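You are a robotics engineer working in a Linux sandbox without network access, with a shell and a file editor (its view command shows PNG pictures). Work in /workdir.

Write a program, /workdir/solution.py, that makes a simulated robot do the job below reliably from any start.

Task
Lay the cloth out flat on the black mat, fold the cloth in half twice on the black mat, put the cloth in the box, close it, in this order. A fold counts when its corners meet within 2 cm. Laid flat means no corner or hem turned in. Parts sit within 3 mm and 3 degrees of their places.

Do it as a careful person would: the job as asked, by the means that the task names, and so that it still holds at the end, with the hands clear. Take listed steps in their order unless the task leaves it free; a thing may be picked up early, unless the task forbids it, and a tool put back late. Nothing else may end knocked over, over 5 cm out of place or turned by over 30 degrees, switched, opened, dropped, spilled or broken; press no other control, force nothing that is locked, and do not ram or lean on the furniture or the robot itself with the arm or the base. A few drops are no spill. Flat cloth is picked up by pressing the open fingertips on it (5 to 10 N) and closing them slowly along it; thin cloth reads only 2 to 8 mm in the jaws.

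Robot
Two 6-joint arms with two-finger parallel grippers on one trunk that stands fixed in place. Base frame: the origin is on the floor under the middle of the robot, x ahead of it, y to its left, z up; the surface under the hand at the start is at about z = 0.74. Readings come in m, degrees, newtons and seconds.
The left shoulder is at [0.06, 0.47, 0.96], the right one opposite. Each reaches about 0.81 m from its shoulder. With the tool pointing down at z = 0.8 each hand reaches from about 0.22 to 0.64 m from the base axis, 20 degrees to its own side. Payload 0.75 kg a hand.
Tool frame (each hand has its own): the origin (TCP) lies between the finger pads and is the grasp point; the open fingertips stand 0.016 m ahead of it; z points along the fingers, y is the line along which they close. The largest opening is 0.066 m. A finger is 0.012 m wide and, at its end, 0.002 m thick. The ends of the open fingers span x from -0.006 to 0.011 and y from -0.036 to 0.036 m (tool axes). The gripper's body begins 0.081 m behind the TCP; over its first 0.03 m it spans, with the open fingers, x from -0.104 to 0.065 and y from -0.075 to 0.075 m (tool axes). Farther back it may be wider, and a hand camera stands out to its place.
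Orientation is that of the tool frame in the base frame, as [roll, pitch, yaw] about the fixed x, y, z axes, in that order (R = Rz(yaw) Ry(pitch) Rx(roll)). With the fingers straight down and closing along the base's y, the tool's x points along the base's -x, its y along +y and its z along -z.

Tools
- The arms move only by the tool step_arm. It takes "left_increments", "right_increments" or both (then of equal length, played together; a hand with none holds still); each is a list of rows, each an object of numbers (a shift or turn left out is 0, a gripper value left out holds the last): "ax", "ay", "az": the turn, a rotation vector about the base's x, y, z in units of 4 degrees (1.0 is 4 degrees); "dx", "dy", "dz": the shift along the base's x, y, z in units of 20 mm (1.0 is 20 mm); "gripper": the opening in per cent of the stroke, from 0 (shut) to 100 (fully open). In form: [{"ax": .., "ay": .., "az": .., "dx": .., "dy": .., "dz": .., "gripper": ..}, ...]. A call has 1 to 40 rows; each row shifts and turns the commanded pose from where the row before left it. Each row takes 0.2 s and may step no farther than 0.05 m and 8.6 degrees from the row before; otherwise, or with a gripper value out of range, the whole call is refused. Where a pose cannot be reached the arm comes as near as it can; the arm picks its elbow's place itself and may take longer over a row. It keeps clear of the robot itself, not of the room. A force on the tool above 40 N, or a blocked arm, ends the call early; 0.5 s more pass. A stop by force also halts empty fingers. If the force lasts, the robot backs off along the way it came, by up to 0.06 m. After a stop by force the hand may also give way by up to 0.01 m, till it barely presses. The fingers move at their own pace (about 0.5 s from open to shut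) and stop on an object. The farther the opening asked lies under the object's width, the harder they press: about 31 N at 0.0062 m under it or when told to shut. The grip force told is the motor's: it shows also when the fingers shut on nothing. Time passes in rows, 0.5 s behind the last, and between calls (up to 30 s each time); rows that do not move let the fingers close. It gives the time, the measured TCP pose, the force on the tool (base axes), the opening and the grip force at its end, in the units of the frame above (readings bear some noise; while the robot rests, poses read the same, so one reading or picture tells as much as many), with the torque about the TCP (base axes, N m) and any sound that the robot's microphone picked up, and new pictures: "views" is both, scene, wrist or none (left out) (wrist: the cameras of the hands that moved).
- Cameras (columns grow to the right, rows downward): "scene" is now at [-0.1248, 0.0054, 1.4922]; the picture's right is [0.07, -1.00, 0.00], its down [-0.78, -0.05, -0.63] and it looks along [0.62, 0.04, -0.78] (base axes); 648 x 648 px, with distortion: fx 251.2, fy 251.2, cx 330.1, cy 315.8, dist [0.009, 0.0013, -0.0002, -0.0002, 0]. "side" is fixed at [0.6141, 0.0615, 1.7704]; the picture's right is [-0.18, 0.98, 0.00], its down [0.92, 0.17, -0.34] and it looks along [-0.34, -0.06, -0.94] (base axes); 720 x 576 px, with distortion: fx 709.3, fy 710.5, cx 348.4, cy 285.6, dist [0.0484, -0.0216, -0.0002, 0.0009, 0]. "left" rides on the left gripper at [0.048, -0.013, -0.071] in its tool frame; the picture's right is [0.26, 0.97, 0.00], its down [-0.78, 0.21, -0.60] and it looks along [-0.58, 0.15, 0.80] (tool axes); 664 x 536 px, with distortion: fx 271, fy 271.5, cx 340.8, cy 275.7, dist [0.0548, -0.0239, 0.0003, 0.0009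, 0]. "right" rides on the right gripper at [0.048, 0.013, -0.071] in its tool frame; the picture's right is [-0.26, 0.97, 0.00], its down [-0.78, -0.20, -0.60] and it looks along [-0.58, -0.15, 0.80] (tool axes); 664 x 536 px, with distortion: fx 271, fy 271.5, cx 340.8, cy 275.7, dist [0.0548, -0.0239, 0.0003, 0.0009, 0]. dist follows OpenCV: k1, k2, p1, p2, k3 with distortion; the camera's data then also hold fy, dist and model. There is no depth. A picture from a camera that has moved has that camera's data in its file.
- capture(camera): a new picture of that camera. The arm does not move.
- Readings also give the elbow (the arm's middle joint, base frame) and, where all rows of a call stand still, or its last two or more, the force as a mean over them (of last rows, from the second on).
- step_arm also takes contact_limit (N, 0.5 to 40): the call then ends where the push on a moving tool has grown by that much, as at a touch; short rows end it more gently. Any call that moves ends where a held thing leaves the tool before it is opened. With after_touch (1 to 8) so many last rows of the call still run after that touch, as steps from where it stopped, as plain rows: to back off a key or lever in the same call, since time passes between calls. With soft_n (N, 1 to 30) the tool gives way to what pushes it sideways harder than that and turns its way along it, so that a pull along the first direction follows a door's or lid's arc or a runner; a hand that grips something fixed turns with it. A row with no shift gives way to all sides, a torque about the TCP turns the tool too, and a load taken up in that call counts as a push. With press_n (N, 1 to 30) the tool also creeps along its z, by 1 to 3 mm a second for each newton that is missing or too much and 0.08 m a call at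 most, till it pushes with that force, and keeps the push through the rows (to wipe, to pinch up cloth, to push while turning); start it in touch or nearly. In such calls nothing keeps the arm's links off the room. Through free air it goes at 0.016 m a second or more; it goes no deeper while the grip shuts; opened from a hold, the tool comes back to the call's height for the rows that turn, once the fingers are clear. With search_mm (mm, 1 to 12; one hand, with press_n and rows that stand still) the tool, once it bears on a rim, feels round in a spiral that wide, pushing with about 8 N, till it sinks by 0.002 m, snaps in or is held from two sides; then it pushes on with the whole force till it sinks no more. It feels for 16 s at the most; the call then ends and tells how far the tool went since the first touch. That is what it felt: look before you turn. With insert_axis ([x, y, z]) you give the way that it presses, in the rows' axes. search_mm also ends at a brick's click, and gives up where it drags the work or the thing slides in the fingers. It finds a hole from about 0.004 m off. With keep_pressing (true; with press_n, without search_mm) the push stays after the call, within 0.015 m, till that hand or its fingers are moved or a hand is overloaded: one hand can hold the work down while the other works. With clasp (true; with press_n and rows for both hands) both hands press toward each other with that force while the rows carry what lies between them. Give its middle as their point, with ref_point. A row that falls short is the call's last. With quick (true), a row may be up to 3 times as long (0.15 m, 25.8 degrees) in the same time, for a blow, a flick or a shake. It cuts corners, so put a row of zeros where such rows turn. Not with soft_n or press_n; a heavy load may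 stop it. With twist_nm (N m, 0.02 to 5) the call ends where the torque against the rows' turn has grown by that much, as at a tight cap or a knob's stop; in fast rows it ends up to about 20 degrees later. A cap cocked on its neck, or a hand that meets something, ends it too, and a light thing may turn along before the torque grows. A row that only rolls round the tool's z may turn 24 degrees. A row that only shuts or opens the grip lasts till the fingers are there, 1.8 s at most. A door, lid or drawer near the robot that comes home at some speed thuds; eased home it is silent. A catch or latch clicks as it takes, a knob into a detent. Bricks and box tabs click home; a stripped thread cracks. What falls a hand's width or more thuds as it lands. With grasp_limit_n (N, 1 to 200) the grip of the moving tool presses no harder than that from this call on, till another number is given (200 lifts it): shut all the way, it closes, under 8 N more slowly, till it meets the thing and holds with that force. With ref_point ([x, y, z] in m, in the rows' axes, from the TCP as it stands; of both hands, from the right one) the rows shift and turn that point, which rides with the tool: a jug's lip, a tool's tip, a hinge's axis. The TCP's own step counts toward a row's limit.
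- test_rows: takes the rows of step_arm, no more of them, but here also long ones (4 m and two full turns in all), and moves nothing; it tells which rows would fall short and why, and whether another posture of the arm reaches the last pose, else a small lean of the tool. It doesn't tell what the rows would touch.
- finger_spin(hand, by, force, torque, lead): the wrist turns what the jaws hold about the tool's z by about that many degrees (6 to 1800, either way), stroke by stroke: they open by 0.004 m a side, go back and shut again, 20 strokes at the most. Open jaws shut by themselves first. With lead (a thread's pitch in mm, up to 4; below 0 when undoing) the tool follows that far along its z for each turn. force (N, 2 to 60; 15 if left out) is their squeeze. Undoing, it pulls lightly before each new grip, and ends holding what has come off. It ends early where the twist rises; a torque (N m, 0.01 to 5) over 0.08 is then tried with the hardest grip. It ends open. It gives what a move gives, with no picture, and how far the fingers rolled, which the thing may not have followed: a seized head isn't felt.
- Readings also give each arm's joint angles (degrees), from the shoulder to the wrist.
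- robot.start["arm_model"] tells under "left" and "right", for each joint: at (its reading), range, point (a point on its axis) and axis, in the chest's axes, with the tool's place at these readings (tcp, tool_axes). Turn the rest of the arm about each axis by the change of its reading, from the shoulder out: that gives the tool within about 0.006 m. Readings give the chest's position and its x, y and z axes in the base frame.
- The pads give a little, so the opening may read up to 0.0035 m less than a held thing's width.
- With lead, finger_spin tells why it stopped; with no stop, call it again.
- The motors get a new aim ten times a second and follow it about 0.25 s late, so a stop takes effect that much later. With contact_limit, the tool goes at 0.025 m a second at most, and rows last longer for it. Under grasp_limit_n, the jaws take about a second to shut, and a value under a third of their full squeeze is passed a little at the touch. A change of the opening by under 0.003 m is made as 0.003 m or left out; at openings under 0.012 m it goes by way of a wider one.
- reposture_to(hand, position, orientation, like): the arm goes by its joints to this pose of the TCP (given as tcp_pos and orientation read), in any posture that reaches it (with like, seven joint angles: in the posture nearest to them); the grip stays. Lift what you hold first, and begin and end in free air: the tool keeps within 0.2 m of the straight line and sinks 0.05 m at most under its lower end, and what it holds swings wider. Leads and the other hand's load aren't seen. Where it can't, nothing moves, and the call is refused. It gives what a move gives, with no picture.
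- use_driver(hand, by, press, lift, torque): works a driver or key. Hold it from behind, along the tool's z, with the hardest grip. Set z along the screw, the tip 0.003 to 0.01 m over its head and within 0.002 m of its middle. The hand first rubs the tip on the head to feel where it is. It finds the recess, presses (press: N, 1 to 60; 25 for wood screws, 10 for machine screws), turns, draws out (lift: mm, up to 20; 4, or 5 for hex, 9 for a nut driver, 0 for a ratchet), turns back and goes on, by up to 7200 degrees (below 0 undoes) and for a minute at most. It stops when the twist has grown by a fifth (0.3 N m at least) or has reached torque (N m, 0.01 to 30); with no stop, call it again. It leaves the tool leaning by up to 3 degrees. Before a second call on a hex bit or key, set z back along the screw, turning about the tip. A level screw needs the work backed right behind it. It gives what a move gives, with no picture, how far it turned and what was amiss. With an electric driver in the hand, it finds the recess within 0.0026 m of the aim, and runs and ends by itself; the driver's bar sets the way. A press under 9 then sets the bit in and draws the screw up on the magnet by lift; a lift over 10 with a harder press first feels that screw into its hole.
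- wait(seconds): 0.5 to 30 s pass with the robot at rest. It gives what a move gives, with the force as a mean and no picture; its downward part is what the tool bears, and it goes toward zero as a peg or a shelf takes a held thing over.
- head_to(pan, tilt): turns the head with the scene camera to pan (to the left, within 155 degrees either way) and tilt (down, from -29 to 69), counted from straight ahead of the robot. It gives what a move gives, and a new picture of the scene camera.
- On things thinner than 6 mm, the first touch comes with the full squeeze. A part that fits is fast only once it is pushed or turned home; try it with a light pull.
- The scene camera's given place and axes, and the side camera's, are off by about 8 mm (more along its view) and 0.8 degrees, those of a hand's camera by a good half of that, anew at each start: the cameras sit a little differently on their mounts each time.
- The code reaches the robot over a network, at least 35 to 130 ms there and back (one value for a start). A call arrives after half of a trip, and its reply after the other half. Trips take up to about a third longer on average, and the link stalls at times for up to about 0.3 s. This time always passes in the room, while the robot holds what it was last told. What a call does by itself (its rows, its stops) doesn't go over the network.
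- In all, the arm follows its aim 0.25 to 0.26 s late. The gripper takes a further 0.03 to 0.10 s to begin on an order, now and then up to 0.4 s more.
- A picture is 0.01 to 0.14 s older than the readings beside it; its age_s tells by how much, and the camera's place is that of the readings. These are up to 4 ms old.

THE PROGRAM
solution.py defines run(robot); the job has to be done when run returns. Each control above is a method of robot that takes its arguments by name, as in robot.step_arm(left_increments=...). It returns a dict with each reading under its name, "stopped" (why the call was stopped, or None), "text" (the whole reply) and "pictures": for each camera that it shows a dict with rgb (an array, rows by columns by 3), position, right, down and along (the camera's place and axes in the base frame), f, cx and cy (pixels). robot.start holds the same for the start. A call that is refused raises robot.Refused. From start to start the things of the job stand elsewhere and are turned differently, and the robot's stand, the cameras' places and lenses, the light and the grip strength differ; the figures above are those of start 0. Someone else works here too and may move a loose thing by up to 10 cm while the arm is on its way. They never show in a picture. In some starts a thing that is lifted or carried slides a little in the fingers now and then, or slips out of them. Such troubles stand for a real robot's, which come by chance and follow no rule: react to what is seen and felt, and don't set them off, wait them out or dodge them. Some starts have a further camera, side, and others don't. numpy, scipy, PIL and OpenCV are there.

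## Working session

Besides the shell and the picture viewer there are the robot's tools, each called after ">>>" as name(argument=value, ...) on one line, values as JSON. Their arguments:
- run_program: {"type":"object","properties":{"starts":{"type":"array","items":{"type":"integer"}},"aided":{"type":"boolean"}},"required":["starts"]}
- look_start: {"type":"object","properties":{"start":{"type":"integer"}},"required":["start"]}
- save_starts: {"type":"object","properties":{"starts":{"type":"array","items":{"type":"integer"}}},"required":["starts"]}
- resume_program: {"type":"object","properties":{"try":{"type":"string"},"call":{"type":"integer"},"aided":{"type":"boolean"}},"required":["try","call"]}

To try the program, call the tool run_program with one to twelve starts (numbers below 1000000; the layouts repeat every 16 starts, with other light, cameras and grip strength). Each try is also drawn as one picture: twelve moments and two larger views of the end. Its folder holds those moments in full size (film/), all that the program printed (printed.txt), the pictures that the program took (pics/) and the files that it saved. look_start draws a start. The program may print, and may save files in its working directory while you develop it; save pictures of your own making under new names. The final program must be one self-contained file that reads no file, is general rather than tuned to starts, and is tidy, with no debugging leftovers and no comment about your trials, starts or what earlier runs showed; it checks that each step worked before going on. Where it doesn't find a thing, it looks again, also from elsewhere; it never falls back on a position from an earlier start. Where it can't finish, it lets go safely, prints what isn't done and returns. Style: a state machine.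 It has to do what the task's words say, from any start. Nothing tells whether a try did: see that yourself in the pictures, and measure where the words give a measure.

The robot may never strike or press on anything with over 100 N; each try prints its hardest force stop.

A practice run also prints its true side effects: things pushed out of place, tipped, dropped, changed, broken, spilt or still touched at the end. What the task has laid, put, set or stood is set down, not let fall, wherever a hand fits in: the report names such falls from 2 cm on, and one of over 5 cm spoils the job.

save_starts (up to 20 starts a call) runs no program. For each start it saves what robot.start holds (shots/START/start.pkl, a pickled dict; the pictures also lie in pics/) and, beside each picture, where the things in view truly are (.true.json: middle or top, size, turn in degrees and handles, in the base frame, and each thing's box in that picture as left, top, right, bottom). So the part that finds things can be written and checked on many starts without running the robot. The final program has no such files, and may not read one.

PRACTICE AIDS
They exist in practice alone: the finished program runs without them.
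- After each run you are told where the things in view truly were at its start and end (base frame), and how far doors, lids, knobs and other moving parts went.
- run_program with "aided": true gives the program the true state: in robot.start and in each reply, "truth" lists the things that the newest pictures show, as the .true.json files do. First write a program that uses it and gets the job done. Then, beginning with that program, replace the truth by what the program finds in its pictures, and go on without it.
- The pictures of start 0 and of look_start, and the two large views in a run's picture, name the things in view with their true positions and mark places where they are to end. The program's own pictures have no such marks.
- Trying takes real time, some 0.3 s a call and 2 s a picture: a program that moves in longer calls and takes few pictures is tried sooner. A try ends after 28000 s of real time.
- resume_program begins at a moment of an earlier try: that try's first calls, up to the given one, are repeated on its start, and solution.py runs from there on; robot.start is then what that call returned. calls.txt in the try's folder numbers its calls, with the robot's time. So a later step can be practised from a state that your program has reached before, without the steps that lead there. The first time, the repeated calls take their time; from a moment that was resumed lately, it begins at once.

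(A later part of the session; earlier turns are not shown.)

```bash
cd /workdir; cat src/a_head.py src/b_arm.py
```

```text
"""Spread a crumpled cloth, fold it twice, put it in its box and close the box."""
import math

import cv2
import numpy as np
from scipy import ndimage
from scipy.optimize import least_squares
from scipy.spatial import ConvexHull
from scipy.spatial.transform import Rotation

SIDES = ("left", "right")
SIGN = {"left": 1.0, "right": -1.0}
OTHER = {"left": "right", "right": "left"}
NEAREST_HAND = {"box": "left", "lid": "right"}
UP = np.array([0.0, 0.0, 1.0])

TABLE = 0.740                 # height of the mat
TIP = 0.016                   # fingertips ahead of the TCP
STROKE = 0.066                # largest opening of the jaws
BOX_HALF, BOX_HEIGHT = 0.108, 0.060
LID_PLATE = (0.010, 0.014)    # lower and upper face of the lid's plate over its foot
LID_HEIGHT = 0.039            # top of its handle
CLOTH = 0.315                 # side of the cloth


class Trouble(Exception):
    """A step cannot be carried out."""


# ---------------------------------------------------------------- geometry

def rot_x(deg):
    c, s = math.cos(math.radians(deg)), math.sin(math.radians(deg))
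    return np.array([[1, 0, 0], [0, c, -s], [0, s, c]])


def rot_y(deg):
    c, s = math.cos(math.radians(deg)), math.sin(math.radians(deg))
    return np.array([[c, 0, s], [0, 1, 0], [-s, 0, c]])


def rot_z(deg):
    c, s = math.cos(math.radians(deg)), math.sin(math.radians(deg))
    return np.array([[c, -s, 0], [s, c, 0], [0, 0, 1]])


def turn(vector):
    """Matrix of a rotation vector in degrees."""
    return cv2.Rodrigues(np.radians(np.asarray(vector, float)))[0]


def turn_vector(matrix):
    return Rotation.from_matrix(matrix).as_rotvec(degrees=True)


def norm(v):
    return float(np.linalg.norm(v))


def unit(v):
    return np.asarray(v, float) / max(norm(v), 1e-9)


def heading(v):
    return math.degrees(math.atan2(v[1], v[0]))


def direction(deg):
    return np.array([math.cos(math.radians(deg)), math.sin(math.radians(deg))])


def across(v):
    return np.array([-v[1], v[0]])


def wrap(deg, period=360.0):
    return (deg + period / 2) % period - period / 2


def at_height(xy, z):
    return np.array([xy[0], xy[1], z], float)


def hand_axes(closing, lean=0.0):
    """Fingers down, closing along the heading `closing`, leaned about that line."""
    return rot_z(closing - 90.0) @ rot_y(180.0 - lean)


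def square(place, half):
    """The four corners of a square at place = (x, y, yaw)."""
    u = direction(place[2]) * half
    return np.array([place[:2] + a * u + b * across(u) for a, b in ((1, 1), (-1, 1), (-1, -1), (1, -1))])


# ---------------------------------------------------------------- arms

class Arm:
    """Kinematics of one arm, with its calibration and the state of its soft joints.

    Joints (degrees): waist, shoulder, elbow, forearm roll, wrist pitch, wrist roll.
    """
    LOW = np.array([-110.0, -60.0, 6.0, -80.0, 10.0, -165.0])
    HIGH = np.array([110.0, 77.5, 150.0, 80.0, 118.0, 165.0])
    BAND = np.array([0.12, 0.92, 0.42, 0.10, 0.15, 0.12])       # half the dead band of friction
    GIVE = np.array([0.8, 0.25, 0.23, 3.0, 0.9, 3.0])           # degrees per N m

    def __init__(self, side, start):
        model = start["arm_model"][side]
        points = np.array(model["point"])
        self.side = side
        self.shoulder = points[1] + np.array(start["chest position"])
        self.upper = norm(points[3] - points[1])
        self.fore = norm(points[5] - points[3])
        self.hand = norm(model["tcp"] - points[5])
        self.offsets = np.zeros(6)          # true minus read joint angles
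        self.shift = np.zeros(3)            # true minus given place of the arm's foot
        self.slack = np.zeros(6)            # where each joint stands in its dead band, -1 to 1
        self.read(start)
        self.rebase()
        picture = start["pictures"][side]
        p, R = self.forward(self.q)
        self.lens = picture
        self.given_mount = (R.T @ (np.array(picture["position"]) - p), R.T @ camera_axes(picture))
        self.mount = self.given_mount

    def correct(self, errors):
        """Takes joint offsets (degrees), the camera's shift and turn (mm, degrees) and the foot's shift (mm)."""
        position, axes = self.given_mount
        self.offsets = errors[:6]
        self.mount = (position + axes @ errors[6:9] / 1000, axes @ turn(errors[9:12]))
        self.shift = errors[12:15] / 1000

    def frames(self, q):
        a = rot_z(q[0]) @ rot_y(q[1])
        b = a @ rot_y(q[2])
        c = b @ rot_z(q[3])
        R = c @ rot_y(q[4]) @ rot_z(q[5])
        elbow = self.shoulder + a[:, 2] * self.upper
        wrist = elbow + b[:, 2] * self.fore
        axes = np.array([UP, a[:, 1], a[:, 1], b[:, 2], c[:, 1], R[:, 2]])
        points = np.array([self.shoulder, self.shoulder, elbow, wrist, wrist, wrist])
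        return wrist + R[:, 2] * self.hand, R, axes, points

    def forward(self, q):
        return self.frames(q)[:2]

    def inverse(self, p, R):
        w = p - R[:, 2] * self.hand - self.shoulder
        cos = (w @ w - self.upper ** 2 - self.fore ** 2) / (2 * self.upper * self.fore)
        elbow = math.acos(min(1.0, max(-1.0, cos)))
        shoulder = math.atan2(math.hypot(w[0], w[1]), w[2]) - math.atan2(
            self.fore * math.sin(elbow), self.upper + self.fore * math.cos(elbow))
        waist, shoulder, elbow = heading(w), math.degrees(shoulder), math.degrees(elbow)
        W = (rot_z(waist) @ rot_y(shoulder + elbow)).T @ R
        wrist = (math.atan2(W[1, 2], W[0, 2]), math.acos(min(1.0, max(-1.0, W[2, 2]))),
                 math.atan2(W[2, 1], -W[2, 0]))
        return np.r_[waist, shoulder, elbow, np.degrees(wrist)]

    def joints_for(self, p, R):
        """The joint readings at which the tool truly has this pose."""
        return self.inverse(p - self.shift, R) - self.offsets

    def pose_at(self, q):
        """The true pose of the tool at these joint readings."""
        p, R = self.forward(q + self.offsets)
        return p + self.shift, R

    def margin(self, p, R):
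        """Degrees left to the nearest joint limit; below zero where the pose is out of reach."""
        q = self.joints_for(p, R)
        return float(min((q - self.LOW).min(), (self.HIGH - q).min()))

    @staticmethod
    def sag(q):
        a, b, c = np.sin(np.radians([q[1], q[1] + q[2], q[1] + q[2] + q[4]]))
        return np.array([0.0, 0.85 * a + 0.95 * b, 0.28 * b, 0.0, 0.2 * c, 0.0])

    def read(self, reply):
        R = Rotation.from_euler("xyz", reply[self.side + "_orientation"], degrees=True).as_matrix()
        self.q = self.inverse(np.array(reply[self.side + "_tcp_pos"]), R)
        self.p, self.R = self.pose_at(self.q)
        self.opening = reply[self.side + "_opening"]
        self.force = np.array(reply.get(self.side + "_mean force", reply[self.side + "_wrist_force"]))

    def rebase(self):
        """In free air, the motors' aim follows from where the arm has come to rest."""
        self.goal = self.q.copy()
        self.aim = self.q - self.sag(self.q) + self.BAND * self.slack

    def rows(self, path):
        """Rows for step_arm along (joints, opening, push) steps, made good for sag and friction."""
        rows = []
        p0, R0 = self.forward(self.aim)
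        for q, opening, push in path:
            bend = np.zeros(6)
            if push:
                p, _, axes, points = self.frames(q)
                bend = self.GIVE * np.einsum("ij,ij->i", np.cross(points - p, UP * push), axes)
            moving = np.abs(q - self.goal) > 0.04
            self.slack = np.where(moving, np.sign(q - self.goal), self.slack)
            self.goal = np.where(moving, q, self.goal)
            self.aim = q - self.sag(q) + self.BAND * self.slack + bend
            p1, R1 = self.forward(self.aim)
            shift, twist = (p1 - p0) / 0.02, turn_vector(R1 @ R0.T) / 4.0
            shift *= min(1.0, 2.45 / max(norm(shift), 1e-9))
            twist *= min(1.0, 2.1 / max(norm(twist), 1e-9))
            p0, R0 = p0 + shift * 0.02, turn(twist * 4.0) @ R0
            row = dict(zip(("dx", "dy", "dz", "ax", "ay", "az"), map(float, np.r_[shift, twist].round(6))))
            if opening is not None:
                row["gripper"] = float(np.clip(100.0 * opening / STROKE, 0.0, 100.0))
            rows.append(row)
        self.aim = self.inverse(p0, R0)
        return rows

    def camera_pose(self, q):
        p, R = self.pose_at(q)
        return p + R @ self.mount[0], R @ self.mount[1]


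# ---------------------------------------------------------------- cameras

def camera_axes(picture):
    u, _, v = np.linalg.svd(np.array([picture["right"], picture["down"], picture["along"]], float).T)
    return u @ v


class View:
    """A picture with the pose of its camera."""

    def __init__(self, name, picture, q=None, opening=None):
        self.name, self.q, self.opening = name, q, opening
        self.rgb = np.asarray(picture["rgb"])
        self.given_pose = np.array(picture["position"], float), camera_axes(picture)
        self.C, self.R = self.given_pose
        self.f = picture["f"]
        self.K = np.array([[self.f, 0, picture["cx"]], [0, picture.get("fy", self.f), picture["cy"]], [0, 0, 1.0]])
        self.dist = np.array(picture.get("dist", np.zeros(5)), float)
        self.free = np.ones(self.rgb.shape[:2], bool)       # pixels that no finger covers

    def project(self, points):
        c = (np.asarray(points, float).reshape(-1, 3) - self.C) @ self.R
        x = c[:, :2] / np.maximum(c[:, 2:], 1e-3)
        r2 = np.minimum((x * x).sum(1, keepdims=True), 2.6)
        k1, k2, p1, p2, k3 = self.dist
        xy = x[:, :1] * x[:, 1:]
        tangential = np.hstack([2 * p1 * xy + p2 * (r2 + 2 * x[:, :1] ** 2), 2 * p2 * xy + p1 * (r2 + 2 * x[:, 1:] ** 2)])
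        x = x * (1 + r2 * (k1 + r2 * (k2 + r2 * k3))) + np.where(r2 < 2.6, tangential, 0.0)
        return x * [self.K[0, 0], self.K[1, 1]] + self.K[:2, 2]

    def normalised(self, pixels):
        return cv2.undistortPoints(np.asarray(pixels, float).reshape(-1, 1, 2), self.K, self.dist).reshape(-1, 2)

    def rays(self, pixels):
        x = self.normalised(pixels)
        return np.c_[x, np.ones(len(x))] @ self.R.T

    def on_plane(self, pixels, z):
        d = self.rays(pixels)
        return self.C + d * (z - self.C[2]) / np.minimum(d[:, 2:], -1e-3)

    def region(self, points):
        """Mask of the convex hull of these points in space."""
        mask = np.zeros(self.rgb.shape[:2], np.uint8)
        hull = cv2.convexHull(np.clip(self.project(points), -4000, 4000).astype(np.int32))
        return cv2.fillConvexPoly(mask, hull, 1) > 0


def finger_points(opening, side):
    """Points in the tool frame whose hull holds one finger (side is 1 or -1)."""
    levels = ((0.017, -0.005, 0.008, 0.004), (-0.032, -0.015, 0.018, 0.037), (-0.06, -0.025, 0.014, 0.038))
    return np.array([[x, side * (opening / 2 + y), z] for z, x0, x1, wide in levels
                     for x in (x0, x1) for y in (-0.003, wide)])


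# ---------------------------------------------------------------- the robot

class Rig:
    """Moves the arms in true base coordinates and takes calibrated pictures."""

    def __init__(self, robot):
        self.robot = robot
        self.arms = {side: Arm(side, robot.start) for side in SIDES}
        self.scene_error = np.zeros(6)
        self.reply = robot.start
        self.stopped = None

    def take(self, reply):
        self.reply = reply
        for arm in self.arms.values():
            arm.read(reply)

    def play(self, paths, contact=False, **options):
        """Runs equally long paths of (joints, opening, push); False if the robot stopped early."""
        length = len(next(iter(paths.values())))
        for first in range(0, length, 40):
            rows = {side + "_increments": self.arms[side].rows(path[first:first + 40]) for side, path in paths.items()}
            self.take(self.robot.step_arm(**rows, **options))
            self.stopped = self.reply["stopped"]
            if self.stopped:
                break
        for side in paths:
            arm = self.arms[side]
            if self.stopped:
                arm.goal, arm.aim = arm.q.copy(), arm.q.copy()
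            elif not contact:
                arm.rebase()
        return not self.stopped

    def follow(self, routes, opening=None, step=0.025, twist=6.0, rest=1, **options):
        """Straight lines through the poses (p, R) of each hand's route, the hands in step."""
        starts = {side: self.arms[side].pose_at(self.arms[side].goal) for side in routes}
        paths = {side: [] for side in routes}
        for leg in range(len(next(iter(routes.values())))):
            moves = {side: (route[leg][0] - starts[side][0], turn_vector(route[leg][1] @ starts[side][1].T))
                     for side, route in routes.items()}
            count = max(1, math.ceil(max(max(norm(d) / step, norm(w) / twist) for d, w in moves.values())))
            for side, (d, w) in moves.items():
                p, R = starts[side]
                paths[side] += [(self.arms[side].joints_for(p + d * t, turn(w * t) @ R), opening, 0.0)
                                for t in np.arange(1, count + 1) / count]
                starts[side] = routes[side][leg]
        return self.play({side: path + path[-1:] * rest for side, path in paths.items()}, **options)

    def go(self, poses, **options):
        return self.follow({side: [pose] for side, pose in poses.items()}, **options)

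    def settle(self, poses, within=0.0012, tries=3, **options):
        """Goes to these poses and corrects what is left."""
        for _ in range(tries):
            if not self.go(poses, **options):
                return False
            if all(norm(self.arms[side].p - p) < within for side, (p, _) in poses.items()):
                break
        return True

    def swing(self, poses, opening=None, rest=1):
        """Moves through free air by the joints."""
        goals = {side: self.arms[side].joints_for(*pose) for side, pose in poses.items()}
        count = 1
        for side, q in goals.items():
            arm = self.arms[side]
            way = [arm.forward(arm.goal + (q - arm.goal) * t) for t in np.linspace(0, 1, 9)]
            for (p0, R0), (p1, R1) in zip(way, way[1:]):
                count = max(count, math.ceil(8 * max(norm(p1 - p0) / 0.04, norm(turn_vector(R1 @ R0.T)) / 7.8)))
        steps = np.r_[np.arange(1, count + 1) / count, np.ones(rest)]
        return self.play({side: [(self.arms[side].goal + (q - self.arms[side].goal) * t, opening, 0.0) for t in steps]
                          for side, q in goals.items()})

    def parked(self, side):
        arm = self.arms[side]
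        return arm.shoulder + [0.25, -0.05 * SIGN[side], 0.06], hand_axes(90.0 - 11.0 * SIGN[side])

    def park(self, sides=SIDES, opening=None):
        self.swing({side: self.parked(side) for side in sides}, opening)

    def look(self, name):
        picture = self.robot.capture(camera=name)["pictures"][name]
        arm = self.arms.get(name)
        return self.place_view(View(name, picture, arm.q.copy(), arm.opening) if arm else View(name, picture))

    def pose_of(self, view):
        if view.name in self.arms:
            return self.arms[view.name].camera_pose(view.q)
        return view.given_pose[0] + self.scene_error[:3] / 1000, turn(self.scene_error[3:]) @ view.given_pose[1]

    def place_view(self, view):
        """Gives the view its calibrated pose and masks the fingers in it."""
        view.C, view.R = self.pose_of(view)
        if view.name in self.arms:
            arm = self.arms[view.name]
            p, R = arm.pose_at(view.q)
            covered = np.zeros_like(view.free)
            for finger in (1, -1):
                covered |= view.region(p + finger_points(view.opening, finger) @ R.T)
            view.free = ~ndimage.binary_dilation(np.maximum.accumulate(covered, axis=0), iterations=5)
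        return view

    def viewpoint(self, side, target, distance, lean, roll, row=115):
        """Tool pose from which the hand's camera sees the target above the fingers."""
        arm = self.arms[side]
        ray = arm.mount[1] @ unit([0.0, (row - arm.lens["cy"]) / arm.lens["f"], 1.0])
        p = np.asarray(target, float)
        for _ in range(4):
            R = rot_z(heading(p - arm.shoulder)) @ rot_y(180.0 - lean) @ rot_z(roll)
            p = target - R @ (ray * distance + arm.mount[0])
        return p, R
```

```bash
cd /workdir; cat src/c_rigid.py src/d_room.py
```

```text
# ---------------------------------------------------------------- box and lid in pictures

def mat_colour(view):
    """Median colour of the dark, grey pixels on the table."""
    xs, ys = np.meshgrid(np.linspace(0.26, 0.8, 50), np.linspace(-0.55, 0.55, 90))
    values, seen = sample(view, view.rgb, np.c_[xs.ravel(), ys.ravel(), np.full(xs.size, TABLE)])
    values = values[seen & (values.max(1) - values.min(1) < 0.3 * values.max(1))]
    if len(values) < 20:
        return np.full(3, 70.0)
    return np.median(values[values.sum(1) <= np.percentile(values.sum(1), 45)], axis=0)


def balanced(view):
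    """The picture in units of the mat's colour."""
    if not hasattr(view, "relative"):
        view.relative = (view.rgb / np.maximum(mat_colour(view), 8.0)).astype(np.float32)
    return view.relative


def sample(view, image, points):
    """Values of the image at these points in space, and which of them are in plain view."""
    pixels = view.project(points)
    height, width = view.free.shape
    seen = ((np.asarray(points).reshape(-1, 3) - view.C) @ view.R[:, 2] > 0.02)
    seen &= (pixels > 1).all(1) & (pixels < [width - 2, height - 2]).all(1)
    pixels = np.where(seen[:, None], pixels, 0.0)
    seen &= view.free[pixels[:, 1].astype(int), pixels[:, 0].astype(int)]
    planes = [image] if image.ndim == 2 else [image[..., k] for k in range(image.shape[2])]
    values = [ndimage.map_coordinates(plane, pixels.T[::-1], order=1, output=float) for plane in planes]
    return (values[0] if image.ndim == 2 else np.stack(values, 1)), seen


def score_image(view, kind):
    """Near 1 on the lid or the box, near 0 on the mat."""
    im = balanced(view)
    if kind == "lid":
        return np.clip((im[..., 2] - np.maximum(im[..., 0], 0.8 * im[..., 1]) - 0.15) / 1.0, 0, 1.6)
    return np.clip(im.min(2) - 0.8 * (im.max(2) - im.min(2)) - 0.6, 0, 2.0)


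def block(kind, place, foot=TABLE):
    """Corners of the lid's plate or of the box."""
    heights = LID_PLATE if kind == "lid" else (0.0, BOX_HEIGHT)
    return np.array([at_height(c, foot + z) for z in heights for c in square(np.asarray(place), BOX_HALF)])


def trace(view, score, vertices, reach, pose=None):
    """Edge points near the outline of a block: (normalised point, first vertex, second vertex)."""
    C, R = view.C, view.R
    if pose is not None:
        view.C, view.R = pose
    ring = ConvexHull(view.project(vertices)).vertices
    middle = view.project(vertices.mean(0))[0]
    found = [np.zeros((0, 4))]
    offsets = np.arange(-reach, reach + 0.01, 0.5)
    smooth = cv2.GaussianBlur(np.minimum(score, 1.0) if reach > 5 else score, (0, 0), 0.6 + reach / 30)
    for a, b in zip(ring, np.roll(ring, -1)):
        upright = norm(vertices[a] - vertices[b]) < 0.1
        in_shadow = max(a, b) < 4 and norm(vertices[4] - vertices[0]) > 0.02
        if upright or in_shadow:
            continue
        along = np.linspace(0.06, 0.94, 24)[:, None]
        points = vertices[a] + (vertices[b] - vertices[a]) * along
        _, seen = sample(view, smooth, points)
        pixels = view.project(points)
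        normals = np.array([unit(across(t)) for t in np.gradient(pixels, axis=0)])
        normals *= np.sign(((pixels - middle) * normals).sum(1))[:, None]
        line = pixels[:, None] + normals[:, None] * offsets[None, :, None]
        at = [line[..., 1], line[..., 0]]
        drop = -np.gradient(ndimage.map_coordinates(smooth, at, order=1, mode="nearest"), axis=1)
        drop *= ndimage.map_coordinates(view.free.astype(np.uint8), at, order=0)
        for i in np.flatnonzero(seen):
            k = int(drop[i].argmax())
            near = slice(max(0, k - 4), k + 5)
            if drop[i, near].sum() > 0.2 and 0 < k < len(offsets) - 1:
                weights = np.maximum(drop[i, near] - 0.3 * drop[i, k], 0)
                edge = pixels[i] + normals[i] * (weights @ offsets[near] / weights.sum())
                found.append(np.r_[view.normalised(edge)[0], a, b][None])
    view.C, view.R = C, R
    return np.vstack(found)


def misfit(pose, vertices, edge, f):
    """Distances in pixels from traced edge points to the block's edges."""
    c = (vertices - pose[0]) @ pose[1]
    lines = np.cross(c[edge[:, 2].astype(int)], c[edge[:, 3].astype(int)])
    return f * ((lines[:, :2] * edge[:, :2]).sum(1) + lines[:, 2]) / np.hypot(lines[:, 0], lines[:, 1])


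def lock_on(view, kind, place):
    """Traces a block's outline although the camera's pose is only roughly known."""
    score, vertices = score_image(view, kind), block(kind, place)
    reaches = (48, 24, 10, 4) if view.q is not None else (4,)
    shift = np.zeros(6)

    def pose(x):
        return view.C + x[:3] / 1000, turn(x[3:]) @ view.R

    for reach in reaches:
        edge = trace(view, score, vertices, reach, pose(shift))
        if len(edge) < 16:
            return edge[:0]
        spread = max(0.5, reach / 8)
        shift = least_squares(lambda x: np.r_[misfit(pose(x), vertices, edge, view.f) / spread, x[:3] / 30, x[3:] / 6],
                              shift, loss="cauchy").x
    return edge[np.abs(misfit(pose(shift), vertices, edge, view.f)) < 1.2]


def fit_place(views, kind, place, reaches, foot=TABLE):
    """The place (x, y, yaw) of the lid or box that fits calibrated views, and how much of its outline agrees."""
    place = np.array(place, float)
    scores = [score_image(view, kind) for view in views]
    scale = np.array([0.001, 0.001, 0.5])

    def errors(x):
        vertices = block(kind, place + x * scale, foot)
        return np.concatenate([misfit((v.C, v.R), vertices, e, v.f) for v, e in zip(views, edges)])

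    for reach in reaches:
        edges = [trace(v, s, block(kind, place, foot), reach) for v, s in zip(views, scores)]
        if sum(map(len, edges)) < 16:
            return place, 0
        step = least_squares(lambda x: np.r_[errors(x) / max(0.5, reach / 6), x / 50], np.zeros(3), loss="cauchy").x
        good = int((np.abs(errors(step)) < 1.5).sum())
        place = place + step * scale
    return place, good


def search_block(view, kind):
    """Rough place of the lid or the box anywhere on the table, or None."""
    cell = 0.006
    xs, ys = np.meshgrid(np.arange(0.06, 0.96, cell), np.arange(-0.78, 0.78, cell), indexing="ij")
    height = TABLE + (LID_PLATE[1] if kind == "lid" else BOX_HEIGHT / 2)
    values, seen = sample(view, np.minimum(score_image(view, kind), 1.0), np.c_[xs.ravel(), ys.ravel(), np.full(xs.size, height)])
    top = (values * seen).reshape(xs.shape).astype(np.float32)
    grid = np.stack(np.meshgrid(*[np.arange(-36, 37) * cell] * 2, indexing="ij"), -1)
    allowed = (xs > 0.24) & (xs < 0.78) & (np.abs(ys) < 0.58)
    best = (0.0, None)
    for yaw in np.arange(0, 90, 5.0):
        u, v = grid @ direction(yaw), grid @ across(direction(yaw))
        means = [cv2.filter2D(top, -1, (k / k.sum()).astype(np.float32)) for k in
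                 [(np.abs(u) < 0.104) & (np.abs(v) < 0.104)] +
                 [(np.abs(a - 0.135) < 0.02) & (np.abs(b) < 0.108) for a, b in ((u, v), (-u, v), (v, u), (-v, u))]]
        around = np.sort(means[1:], axis=0)
        contrast = (means[0] - 0.2 * around[3] - 0.5 * around[2] - 0.15 * (around[1] + around[0])) * allowed
        k = np.unravel_index(contrast.argmax(), contrast.shape)
        if contrast[k] > best[0]:
            best = (contrast[k], np.array([xs[k], ys[k], yaw]))
    return best[1] if best[0] > 0.3 else None


def handle_heading(views, place, foot=TABLE):
    """Heading of the lid's handle: its top is lighter than what lies close around it."""
    lengthwise = np.r_[-0.026:-0.0139:7j, 0.014:0.026:7j]
    contrasts = []
    for yaw in (place[2], place[2] + 90.0):
        u, v = direction(yaw), across(direction(yaw))
        total = 0.0
        for view in views:
            light = np.log(view.rgb.mean(2) + 4.0)
            lines = [sample(view, light, [at_height(place[:2] + a * u + b * v, foot + LID_HEIGHT) for a in lengthwise])
                     for b in (-0.013, -0.004, 0.004, 0.013)]
            seen = np.all([line[1] for line in lines], axis=0)
            total += ((lines[1][0] + lines[2][0] - lines[0][0] - lines[3][0]) * seen).sum()
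        contrasts.append(total)
    return place[2] + 90.0 * int(np.argmax(contrasts))


def calibrate(rig, sightings, places):
    """Fits the arms' and cameras' errors, and the places of box and lid, to their outlines.

    sightings are (kind, view); returns the places and, for each sighting, whether it agrees.
    """
    joint, mount, base = [1.2, 0.7, 0.7, 2.0, 2.0, 2.0], [4, 4, 7, 0.5, 0.5, 0.5], [7, 5, 3]
    spread = np.r_[joint, mount, base, joint, mount, base, [8, 8, 12, 0.9, 0.9, 0.9], [60, 60, 15] * 2]

    def apply(x):
        x = x * spread
        rig.arms["left"].correct(x[:15])
        rig.arms["right"].correct(x[15:30])
        rig.scene_error = x[30:36]
        return {kind: places[kind] + y * [0.001, 0.001, 1] for kind, y in (("lid", x[36:39]), ("box", x[39:]))}

    def errors(x):
        blocks = {kind: block(kind, place) for kind, place in apply(x).items()}
        return [misfit(rig.pose_of(view), blocks[kind], edge, view.f) for (kind, view), edge in zip(sightings, edges)]

    def solve(x, scale):
        return least_squares(lambda x: np.concatenate(errors(x) + [x * 0.7]), x, loss="cauchy", f_scale=scale, max_nfev=15).x

    x = np.zeros(len(spread))
    apply(x)
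    edges = [lock_on(rig.place_view(view), kind, places[kind])[::2]
             if view.name in ("scene", NEAREST_HAND[kind]) else np.zeros((0, 4)) for kind, view in sightings]
    for scale in (15.0, 4.0, 1.5):
        x = solve(x, scale)
    for reach, scale in ((16, 2.0), (7, 1.0), (4, 0.8)):
        found = apply(x)
        edges = [trace(rig.place_view(view), score_image(view, kind), block(kind, found[kind]), min(reach, 16 if view.q is not None else 4))
                 for kind, view in sightings]
        x = solve(x, scale)
    agrees = [int((np.abs(e) < 1.0).sum()) >= max(14, 0.6 * len(e)) for e in errors(x)]
    found = apply(x)
    rig.take(rig.reply)
    return found, agrees


# ---------------------------------------------------------------- room for the hands

def hand_outline():
    """Points on the gripper's body and camera, in the tool frame."""
    body = [(x, y, z) for x in np.linspace(-0.104, 0.065, 7) for y in np.linspace(-0.075, 0.075, 6) for z in (-0.081, -0.111)]
    camera = [(x, y, -0.066) for x in (0.03, 0.065) for y in (-0.03, 0.0, 0.03)]
    wrist = [(x, y, z) for x in (-0.04, 0.04) for y in (-0.04, 0.04) for z in (-0.16, -0.21)]
    return np.array(body + camera + wrist)


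class Room:
    """What stands round the cloth, and hand poses that keep clear of it."""
    HAND = hand_outline()
    FIXTURES = (((-0.33, 0.0, 0.0), (0.5, 2.0), 0.835),      # the robot's own stand
                ((1.32, 0.0, 0.0), (0.5, 2.0), 2.0),         # the wall behind the table
                ((0.5, 1.10, 0.0), (2.0, 0.5), 2.0),         # the wall at its left
                ((0.85, 0.55, 0.0), (0.21, 0.22), 0.89))     # what is stored in their corner

    def __init__(self, rig):
        self.rig = rig
        self.places = {}

    def obstacles(self, without=()):
        solids = list(self.FIXTURES)
        if "box" in self.places and "box" not in without:
            solids.append((self.places["box"], (BOX_HALF, BOX_HALF), TABLE + BOX_HEIGHT))
        if "lid" in self.places and "lid" not in without:
            solids.append((self.places["lid"], (BOX_HALF, BOX_HALF), TABLE + LID_PLATE[1]))
            solids.append((self.places["lid"], (0.03, 0.009), TABLE + LID_HEIGHT))
        return solids

    def gaps(self, points, without=()):
        """Distance of each point from the nearest obstacle; below zero inside it."""
        gaps = []
        for place, half, top in self.obstacles(without):
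            u = direction(place[2])
            d = points[:, :2] - np.asarray(place[:2])
            out = np.c_[np.abs(d @ u) - half[0], np.abs(d @ across(u)) - half[1], points[:, 2] - top]
            gaps.append(np.linalg.norm(np.maximum(out, 0), axis=1) + np.minimum(out.max(1), 0))
        return np.min(gaps, axis=0)

    def floor_gaps(self, points, without=()):
        """The same for points (x, y) on the mat."""
        points = np.asarray(points, float).reshape(-1, 2)
        return self.gaps(np.c_[points, np.full(len(points), TABLE - 1.0)], without)

    def clearance(self, p, R, opening=0.0, without=()):
        body = p + self.HAND @ R.T
        fingers = p + np.vstack([finger_points(opening, 1), finger_points(opening, -1)]) @ R.T
        return min(self.gaps(np.vstack([body, fingers]), without).min(), body[:, 2].min() - TABLE)

    def pose(self, side, tip, closing, opening=0.0, level=True, without=(), least=0.0):
        """The most upright pose with the fingertips at `tip`, or None.

        With `level` the hand leans only about its closing line, so that both fingers meet the mat.
        """
        arm = self.rig.arms[side]
        outward = unit((tip - arm.shoulder)[:2])
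        for lean in np.arange(least, 46.0 if level else 76.0, 3.0):
            if level:
                choices = [hand_axes(closing, lean * s) for s in (1, -1)]
                choices.sort(key=lambda R: -R[:2, 2] @ outward)
            else:
                choices = [turn(at_height(-across(outward) * lean, 0.0)) @ hand_axes(closing)]
            for R in choices:
                p = tip - R @ [0.002, 0.0, TIP] + UP * 0.008 * math.sin(math.radians(lean))
                if arm.margin(p, R) > 2.5 and self.clearance(p, R, opening, without) > 0.006:
                    return p, R
        return None

    def apart(self, poses):
        """Distance between the two hands and forearms at these poses."""
        gaps, forearms = [], []
        for side, (p, R) in poses.items():
            other_p, other_R = poses[OTHER[side]]
            joints = self.rig.arms[side].frames(self.rig.arms[side].inverse(p, R))[3]
            forearms.append(np.linspace(joints[2], joints[3], 8))
            points = np.vstack([p + np.vstack([self.HAND, finger_points(0.04, 1), finger_points(0.04, -1)]) @ R.T, forearms[-1]])
            local = (points - other_p) @ other_R
            for middle, half in (((-0.02, 0, -0.105), (0.085, 0.075, 0.03)), ((0, 0, -0.03), (0.02, 0.05, 0.046)),
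                                 ((0, 0, -0.17), (0.045, 0.045, 0.05))):
                gaps.append(np.linalg.norm(np.maximum(np.abs(local - middle) - half, 0), axis=1).min())
        return min(min(gaps), np.linalg.norm(forearms[0][:, None] - forearms[1], axis=2).min() - 0.08)

    def grip(self, side, point, inward, opening, bite=None, layers=1, beside=None, leeway=0):
        """The easiest Grip closing along `inward`, or None.

        Without `bite` it is a flat pinch centred on the point; with it, the point is on the cloth's
        edge and the inner finger stands that far inside.
        """
        best = None
        for off in sorted(range(-leeway, leeway + 1, 15), key=abs):
            line = direction(heading(inward) + off)
            middle = point + line * (bite - opening / 2) if bite else point
            for flip in (0.0, 180.0):
                closing = self.natural(side, middle, heading(line))
                closing -= math.copysign(flip, closing - self.natural(side, middle, None))
                if best and 0.4 * abs(off) + flip / 18 >= best.cost:
                    continue
                pose = self.pose(side, at_height(middle, TABLE), closing, opening)
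                if pose is None:
                    continue
                grip = Grip(side, pose, closing, opening, line if bite else None, layers)
                grip.cost = lean_of(pose) + 0.4 * abs(off) + flip / 18
                ends = (grip.at(opening), grip.at(0.0))
                if min(self.rig.arms[side].margin(*end) for end in ends) < 0.0 or self.clearance(*ends[1]) < 0.0:
                    continue
                if beside and min(self.apart({side: end, OTHER[side]: beside}) for end in ends) < 0.015:
                    continue
                if best is None or grip.cost < best.cost:
                    best = grip
        return best

    def leanings(self, side, tip, axes, without=()):
        """(lean, pose) for each reachable way to lean these tool axes with the fingertips at `tip`."""
        found = []
        for lean in (0, 6, 12, 20, 30, 42, 55):
            for towards in range(0, 360, 30) if lean else (0,):
                pose = with_tip(tip, leaned(axes, direction(towards), lean))
                if self.rig.arms[side].margin(*pose) > 2.5 and self.clearance(*pose, without=without) > 0.006:
                    found.append((lean, pose))
        return found

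    def pair(self, tips, axes, last, steady):
        """Poses of two hands close together; the `steady` one keeps its tool axes if it can."""
        options = {side: [(lean * (4.0 if side == steady else 1.0) + 0.5 * norm(turn_vector(pose[1] @ last[side][1].T)), pose)
                          for lean, pose in self.leanings(side, tips[side], axes[side])] for side in SIDES}
        pairs = sorted(((a[0] + b[0], a[1], b[1]) for a in options["left"] for b in options["right"]), key=lambda pair: pair[0])
        for _, left, right in pairs:
            if self.apart({"left": left, "right": right}) > 0.015:
                return {"left": left, "right": right}
        raise Trouble("the hands have no room beside each other")

    def natural(self, side, point, closing):
        """Of the two headings along a closing line, the one that turns the wrist less."""
        ahead = heading(np.asarray(point)[:2] - self.rig.arms[side].shoulder[:2]) + 90.0
        return ahead if closing is None else ahead + wrap(closing - ahead, 180.0)


def lean_of(pose):
    return math.degrees(math.acos(min(1.0, -pose[1][2, 2])))


def raised(pose, height):
    return pose[0] + UP * height, pose[1]


def tip_of(pose):
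    return pose[0] + pose[1] @ [0.002, 0.0, TIP]



def with_tip(tip, R):
    return tip - R @ [0.002, 0.0, TIP], R


def leaned(R, towards, degrees):
    """Tool axes turned so that the fingers point more to the given side."""
    return turn(at_height(-across(towards) * degrees, 0.0)) @ R


def tilted(pose, towards, rise, opening):
    """The pose with the finger on the given side higher than the other by `rise`."""
    sine = min(0.2, rise / (opening + 0.002))
    return with_tip(tip_of(pose) + UP * sine * (opening + 0.002) / 2, leaned(pose[1], towards, math.degrees(math.asin(sine))))


class Grip:
    """One hand's way of taking the cloth.

    A flat pinch has both fingers on the cloth and takes its top layer. A gather rests one finger
    on the cloth and sweeps the other along the mat against the edge, which takes all the layers.
    """

    def __init__(self, side, pose, closing, opening, inward, layers):
        self.side, self.pose, self.closing, self.opening = side, pose, closing, opening
        self.inward, self.layers, self.cost = inward, layers, 0.0

    def at(self, opening):
        """The pose of the hand when the jaws have closed to this opening."""
        if self.inward is None:
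            return self.pose
        moved = self.pose[0] + at_height(self.inward * (self.opening - opening) / 2, 0.0), self.pose[1]
        return tilted(moved, self.inward, 0.001 + 0.0012 * self.layers, opening)
```

```bash
cd /workdir; cat src/e_sight.py src/f_hands.py src/h_fold.py
```

```text
# ---------------------------------------------------------------- the cloth in pictures

def yellowness(view):
    """Above zero on the cloth, below zero elsewhere."""
    if not hasattr(view, "yellow"):
        red, green, blue = cv2.GaussianBlur(balanced(view), (0, 0), 0.7).transpose(2, 0, 1)
        strength = red - blue - 0.25 * red - 0.28
        hue = 8.0 * (green - blue - 0.6 * (red - blue))
        view.yellow = np.clip(np.minimum(strength, hue), -0.5, 0.5)
    return view.yellow


class Outline:
    """The cloth's outline on the mat: what every view that sees a spot takes for cloth."""
    CELL = 0.002
    ORIGIN = np.array([0.14, -0.64])
    SHAPE = (360, 630)

    def __init__(self, views, height=0.002):
        cells = np.indices(self.SHAPE).reshape(2, -1).T
        points = np.c_[self.ORIGIN + cells * self.CELL, np.full(len(cells), TABLE + height)]
        score = np.full(len(cells), np.inf)
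        for view in views:
            values, seen = sample(view, yellowness(view), points)
            score = np.where(seen, np.minimum(score, values), score)
        self.seen = np.isfinite(score).reshape(self.SHAPE)
        mask = ndimage.binary_closing(self.seen & (score.reshape(self.SHAPE) > 0), iterations=1)
        labels, count = ndimage.label(mask)
        self.mask = ndimage.binary_fill_holes(labels == 1 + np.argmax(np.bincount(labels.ravel(), minlength=2)[1:]))
        self.area = float(self.mask.sum()) * self.CELL ** 2
        self.points = self.ORIGIN + np.argwhere(self.mask) * self.CELL
        self.middle = self.points.mean(0) if self.area else None
        self.rim = self.trace_rim() if self.area else None

    def trace_rim(self):
        """The outline as points one cell apart, counter-clockwise."""
        rim = max(cv2.findContours(self.mask.astype(np.uint8), cv2.RETR_EXTERNAL, cv2.CHAIN_APPROX_NONE)[0], key=len)
        rim = ndimage.gaussian_filter1d(self.ORIGIN + rim[:, 0, ::-1] * self.CELL, 1.0, axis=0, mode="wrap")
        closed = np.vstack([rim, rim[:1]])
        way = np.r_[0, np.cumsum(np.linalg.norm(np.diff(closed, axis=0), axis=1))]
        steps = np.arange(0, max(way[-1], self.CELL), self.CELL)
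        rim = np.c_[np.interp(steps, way, closed[:, 0]), np.interp(steps, way, closed[:, 1])]
        return rim if (rim[:, 0] * np.roll(rim[:, 1], -1) - rim[:, 1] * np.roll(rim[:, 0], -1)).sum() > 0 else rim[::-1]

    def angles(self, span):
        """The inner angle at each rim point between the points `span` before and behind it."""
        k = round(span / self.CELL)
        ahead, back = np.roll(self.rim, -k, axis=0) - self.rim, np.roll(self.rim, k, axis=0) - self.rim
        start = np.degrees(np.arctan2(ahead[:, 1], ahead[:, 0]))
        angle = (np.degrees(np.arctan2(back[:, 1], back[:, 0])) - start) % 360
        return angle, start + angle / 2

    def tips(self):
        """Places where the outline sticks out, each with how little it looks like a free corner."""
        (fine, _), (middle, inward), (wide, _) = self.angles(0.010), self.angles(0.026), self.angles(0.046)
        sharp = 0.6 * fine + 0.4 * middle
        found = []
        for i in np.flatnonzero((sharp == ndimage.minimum_filter1d(sharp, 25, mode="wrap")) & (middle < 150)):
            bow = 0.0
            for way in (1, -1):
                side = self.rim[(i + way * np.arange(2, 24)) % len(self.rim)]
                bow += np.abs((side - side[0]) @ across(unit(side[-1] - side[0]))).max()
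            doubt = abs(middle[i] - 88) / 25 + abs(wide[i] - 85) / 30 + max(0.0, fine[i] - 105) / 15 + bow / 0.008
            found.append(Tip(i, self.rim[i], -direction(inward[i]), doubt))
        return sorted(found, key=lambda tip: tip.doubt)

    def corners(self):
        """Where the lines of the four edges meet: near left, near right, far right, far left."""
        corners = cv2.boxPoints(cv2.minAreaRect(self.points.astype(np.float32))).astype(float)
        for reach in (0.03, 0.012, 0.006):
            lines = []
            for a, b in zip(corners, np.roll(corners, -1, axis=0)):
                u = unit(b - a)
                share = (self.rim - a) @ u / max(norm(b - a), 1e-6)
                edge = self.rim[(np.abs(share - 0.5) < 0.35) & (np.abs((self.rim - a) @ across(u)) < reach)]
                line = cv2.fitLine(edge.astype(np.float32), cv2.DIST_HUBER, 0.002, 1e-4, 1e-4).ravel() if len(edge) > 5 else np.r_[u, a]
                lines.append(line.astype(float) if abs(line[:2] @ u) > 0.9 else np.r_[u, a])
            corners = np.array([a[2:] + a[:2] * np.linalg.lstsq(np.c_[a[:2], -b[:2]], b[2:] - a[2:], rcond=None)[0][0]
                                for a, b in zip(np.roll(lines, 1, axis=0), lines)])
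        if across(corners[1] - corners[0]) @ (corners[2] - corners[1]) < 0:
            corners = corners[::-1]
        return np.roll(corners, -int(np.argmin((corners + np.roll(corners, -1, axis=0))[:, 0])), axis=0)


class Tip:
    def __init__(self, index, point, outward, doubt):
        self.index, self.point, self.outward, self.doubt = index, point, outward, doubt


# ---------------------------------------------------------------- handling cloth

class Hands:
    """Pinches, carries, stretches and lays cloth."""
    PRESS = 9.0               # newtons on the mat during a pinch
    HELD = 0.0009             # least opening with cloth in the jaws

    def __init__(self, rig, room):
        self.rig, self.room, self.arms = rig, room, rig.arms
        self.closing = {}

    def pose(self, side):
        return self.arms[side].p.copy(), self.arms[side].R.copy()

    def tip(self, side):
        return tip_of(self.pose(side))

    def holds(self, side):
        return self.HELD < self.arms[side].opening < 0.02

    def span(self):
        return norm(self.tip("left") - self.tip("right"))

    def touch_down(self, poses, force=PRESS, settle=True):
        """Sets the fingertips on what lies under them and presses."""
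        if settle:
            self.rig.settle({side: raised(pose, 0.014) for side, pose in poses.items()}, within=0.0015, tries=2)
            self.rig.go({side: raised(pose, 0.002) for side, pose in poses.items()}, step=0.005, contact=True)
        for _ in range(5):
            heights = {side: self.arms[side].p[2] for side in poses}
            for side, (p, R) in poses.items():
                self.arms[side].goal = self.arms[side].q.copy()
            self.rig.play({side: [(self.arms[side].goal, None, force)] * 2 for side in poses}, contact=True)
            if max(heights[side] - self.arms[side].p[2] for side in poses) < 0.0012:
                break

    def rub(self, paths, force=PRESS):
        """Follows paths of (pose, opening) pressed on the mat; what the hands lag is added to their aim."""
        extra = {side: UP * (self.arms[side].p[2] - path[0][0][0][2]) for side, path in paths.items()}
        length = len(next(iter(paths.values())))
        for first in range(1, length + 4, 4):
            parts = {side: path[first:first + 4] or path[-1:] * 2 for side, path in paths.items()}
            rows = {side: [(self.arms[side].joints_for(p + extra[side], R), opening, force) for (p, R), opening in part]
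                    for side, part in parts.items()}
            for _ in range(4):
                if self.rig.play(rows, contact=True):
                    break
                rows = {side: part[-1:] * 2 for side, part in rows.items()}
            for side, part in parts.items():
                lag = extra[side][:2] + (part[-1][0][0] - self.arms[side].p)[:2]
                extra[side][:2] = lag * min(1.0, 0.02 / max(norm(lag), 1e-9))
            log('    rub', {k: ((p[-1][0][0] - self.arms[k].p) * 1000).round(1).tolist() + [self.arms[k].opening, round(self.arms[k].force[2])] for k, p in parts.items()})  #dev

    def approach(self, grips):
        self.rig.swing({grip.side: raised(grip.at(grip.opening), 0.10) for grip in grips}, max(grip.opening for grip in grips), rest=0)

    def pinch(self, grips, lift=0.03):
        """Takes the cloth with these grips and lifts it a little; True if every hand holds."""
        self.closing.update({grip.side: grip.closing for grip in grips})
        self.approach(grips)
        self.rig.play({grip.side: [(self.arms[grip.side].goal, grip.opening, 0.0)] for grip in grips})
        self.touch_down({grip.side: grip.at(grip.opening) for grip in grips})
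        self.rub({grip.side: [(grip.at(opening), opening) for opening in np.linspace(grip.opening, 0.0, 9)] for grip in grips})
        self.keep_going({grip.side: [raised(grip.at(0.0), lift)] for grip in grips}, step=0.01)
        log('  PINCH', {g.side: (self.arms[g.side].opening, round(lean_of(g.pose))) for g in grips})  #dev
        return all(self.holds(grip.side) for grip in grips)

    def keep_going(self, routes, **options):
        """Follows the routes, and takes them up again where a stop was only cloth shifting."""
        for _ in range(4):
            if self.rig.follow(routes, **options) or "left the tool" not in self.rig.stopped:
                break
            log('   stop', self.rig.stopped[:60], [self.arms[k].opening for k in routes])  #dev
            side = next(iter(routes))
            ends = np.array([pose[0] for pose in routes[side]])
            k = int(np.linalg.norm(ends - self.arms[side].p, axis=1).argmin())
            if k + 1 < len(ends) and (self.arms[side].p - ends[k]) @ (ends[k + 1] - ends[k]) > 0:
                k += 1
            routes = {side: route[k:] for side, route in routes.items()}

    def carrying(self, side, point, without=()):
        """The pose in which this hand holds its cloth at a point, or None."""
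        closing = self.closing[side]
        ahead = self.room.natural(side, point, None)
        for back in (0, 20, 40, 60, 90):
            pose = self.room.pose(side, np.asarray(point, float), closing - math.copysign(back, closing - ahead),
                                  level=False, without=without)
            if pose:
                return pose
        return None

    def carry(self, routes, step=0.022, without=(), **options):
        """Takes the fingertips along routes = {side: points}."""
        poses = {side: [self.carrying(side, point, without) for point in points] for side, points in routes.items()}
        if any(pose is None for route in poses.values() for pose in route):
            raise Trouble("the cloth's way is out of reach")
        self.keep_going(poses, step=step, **options)

    def abreast(self, y, span, way, **options):
        """Carries an edge of the cloth, square to the robot, through the points (x, z) of the way."""
        self.carry({side: [(x, y + SIGN[side] * span / 2, z) for x, z in way] for side in SIDES}, **options)

    def square_up(self):
        """Notes that the held edge is to be turned square to the robot."""
        twist = wrap(90.0 - heading(self.tip("left") - self.tip("right")))
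        for side in SIDES:
            self.closing[side] += twist

    def stretch(self, limit):
        """Moves the hands apart until the cloth holds them back; returns their distance."""
        poses = {side: self.arms[side].pose_at(self.arms[side].goal) for side in SIDES}
        along = unit(poses["left"][0] - poses["right"][0])
        lags, pulled = [], 0.0
        while self.span() < limit and pulled < 0.3 and all(map(self.holds, SIDES)):
            pulled += 0.016
            self.rig.go({side: (p + along * SIGN[side] * pulled / 2, R) for side, (p, R) in poses.items()}, contact=True)
            lags.append(pulled - self.span())
            if self.rig.stopped or lags[-1] - min(lags) > 0.008:
                break
        return self.span()

    def let_go(self, sides, opening=0.04):
        self.rig.play({side: [(self.arms[side].goal, opening * t, 0.0) for t in (0.3, 0.6, 1, 1)] for side in sides})
        self.lift_off(sides)

    def lift_off(self, sides):
        routes = {side: [raised(self.pose(side), 0.03), raised(self.pose(side), 0.11)] for side in sides}
        self.keep_going(routes, step=0.02, rest=0)


# ---------------------------------------------------------------- folding

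class Folder:
    """Folds by lifting the fold line and laying the two halves down together, their corners trailing."""
    NEAR = 0.285              # where the near edge of the cloth is laid
    HALF = CLOTH / 2

    def __init__(self, rig, room, hands):
        self.rig, self.room, self.hands = rig, room, hands

    def left_limit(self, near, far):
        """How far to the left cloth may lie between these distances from the robot."""
        xs = np.linspace(near, far, 12)
        for y in np.arange(0.16, -0.1, -0.005):
            if min(self.room.floor_gaps(np.c_[xs, np.full(12, y - back)], without=("lid",)).min() for back in (0.0, 0.05, 0.1)) > 0.035:
                return y
        return -0.1

    def once(self, corners):
        """Folds the flat cloth across the middle of its left and right hems."""
        hands = self.hands
        middles = {"left": (corners[0] + corners[3]) / 2, "right": (corners[1] + corners[2]) / 2}
        line = unit(middles["left"] - middles["right"])
        grips = [self.room.grip(side, middles[side] - SIGN[side] * line * 0.012, across(line), 0.05) for side in SIDES]
        if not all(grips):
            raise Trouble("the hems are out of reach")
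        if not hands.pinch(grips):
            return False
        span = hands.span()
        hands.square_up()
        end = self.NEAR + self.HALF - 0.006
        y = min(0.0, self.left_limit(0.22, end + 0.03) - self.HALF)
        hands.carry({side: [at_height(hands.tip(side), 0.86)] for side in SIDES}, step=0.015, rest=0)
        hands.abreast(y, span, [(end - 0.10, 0.92), (end - 0.19, 0.92)], step=0.015)
        JOB.truth('hang1')  #dev
        hands.abreast(y, span, [(end - 0.16, 0.875), (end - 0.04, 0.775), (end, 0.752)], step=0.015)
        hands.let_go(SIDES, 0.045)
        return True

    def twice(self, corners):
        """Folds the strip across the middle of its open edge, which is near, and of its folded edge."""
        hands, room = self.hands, self.room
        near, far = (corners[0] + corners[1]) / 2, (corners[2] + corners[3]) / 2
        line = unit(far - near)
        hems = room.grip("left", near, line, 0.044, bite=0.036, layers=2)
        fold = room.grip("right", far - line * 0.006, across(line), 0.05)
        if not (hems and fold):
            raise Trouble("the folded cloth is out of reach")
        self.rig.park(["left"])
        if not hands.pinch([fold], lift=0.008):
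            return False
        aside = [pose for _, pose in room.leanings("right", hands.tip("right"), fold.pose[1])
                 if min(room.apart({"right": pose, "left": raised(hems.at(opening), height)})
                        for opening, height in ((hems.opening, 0.05), (hems.opening, 0.0), (0.0, 0.0))) > 0.015]
        if not aside:
            raise Trouble("the hands have no room beside each other")
        hands.keep_going({"right": aside[:1]})
        if not hands.pinch([hems], lift=0.008):
            return False
        JOB.close_up('right', 'fold'); JOB.close_up('left', 'hems')  #dev
        tips = {"left": tip_of(hems.at(0.0)), "right": tip_of(fold.pose)}
        axes = {"left": hems.at(0.0)[1], "right": fold.pose[1]}
        middle = (tips["left"] + tips["right"]) / 2
        twist = wrap(90.0 - heading(tips["left"] - tips["right"]))
        y = min(-0.01, self.left_limit(0.26, 0.56) - 0.105)
        end = 0.52
        top, start = at_height(middle, 0.915), np.array([0.28, y, 0.915])
        way = [(at_height(middle, 0.79), 0.0), (top, 0.0)] + [(top + (start - top) * t, twist * t) for t in (0.25, 0.5, 0.75, 1.0)]
        way += [(np.array([x, y, z]), twist) for x, z in ((0.29, 0.873), (0.39, 0.865), (end - 0.04, 0.778), (end, 0.755))]
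        route = [{side: hands.pose(side) for side in SIDES}]
        for point, angle in way:
            route.append(room.pair({side: point + rot_z(angle) @ ((tips[side] - middle) * [1, 1, 0]) for side in SIDES},
                                   {side: rot_z(angle) @ axes[side] for side in SIDES}, route[-1], steady="left"))
        log('  leans', [[round(lean_of(b[k])) for k in SIDES] for b in route], 'roll', [round(norm(turn_vector(b['left'][1] @ (rot_z(w[1]) @ axes['left']).T))) for b, w in zip(route[1:], way)])  #dev
        for part in (route[1:-4], route[-4:-3], route[-3:-2], route[-2:]):
            hands.keep_going({side: [poses[side] for poses in part] for side in SIDES}, step=0.015, twist=4.0, rest=3)
            JOB.truth('fold2 %s' % [self.rig.arms[k].opening for k in SIDES]); JOB.side_shot('f2')  #dev
        hands.let_go(SIDES, 0.035)
        return True

    def stow(self, corners):
        """Lifts the packet by the corner where all its layers are joined and lays it in the box."""
        hands, room = self.hands, self.room
        inward = unit(corners.mean(0) - corners[0])
        grip = room.grip("left", corners[0], inward, 0.06, bite=0.05, layers=4, leeway=15)
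        if not grip:
            raise Trouble("the folded cloth is out of reach")
        self.rig.park(["right"])
        if not hands.pinch([grip]):
            return False
        JOB.close_up('left', 'C')  #dev
        length = self.HALF * math.sqrt(2) - 0.03
        box = room.places["box"]
        way = min((direction(box[2] + 45.0 + 90.0 * k) for k in range(4)), key=lambda way: way @ inward)
        top = TABLE + BOX_HEIGHT + length + 0.04
        tip = hands.tip("left")[:2]
        hands.carry({"left": [at_height(tip + inward * 0.03, 0.85), at_height(tip + inward * 0.08, top)]}, step=0.015)
        JOB.truth('hang %s' % self.rig.arms['left'].opening); JOB.side_shot('hang')  #dev
        hands.closing["left"] += wrap(heading(-way) - heading(inward))
        floor = TABLE + 0.004
        hands.carry({"left": [at_height(box[:2] - way * 0.085, top), at_height(box[:2] - way * 0.085, floor + length + 0.015)]}, step=0.015, rest=3)
        JOB.truth('over')  #dev
        hands.carry({"left": [at_height(box[:2] + way * s, floor + z) for s, z in ((-0.075, length - 0.02), (0.05, 0.045), (0.072, 0.018))]},
                    step=0.012, without=("box",))
        hands.let_go(["left"], 0.016)
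        return True
```

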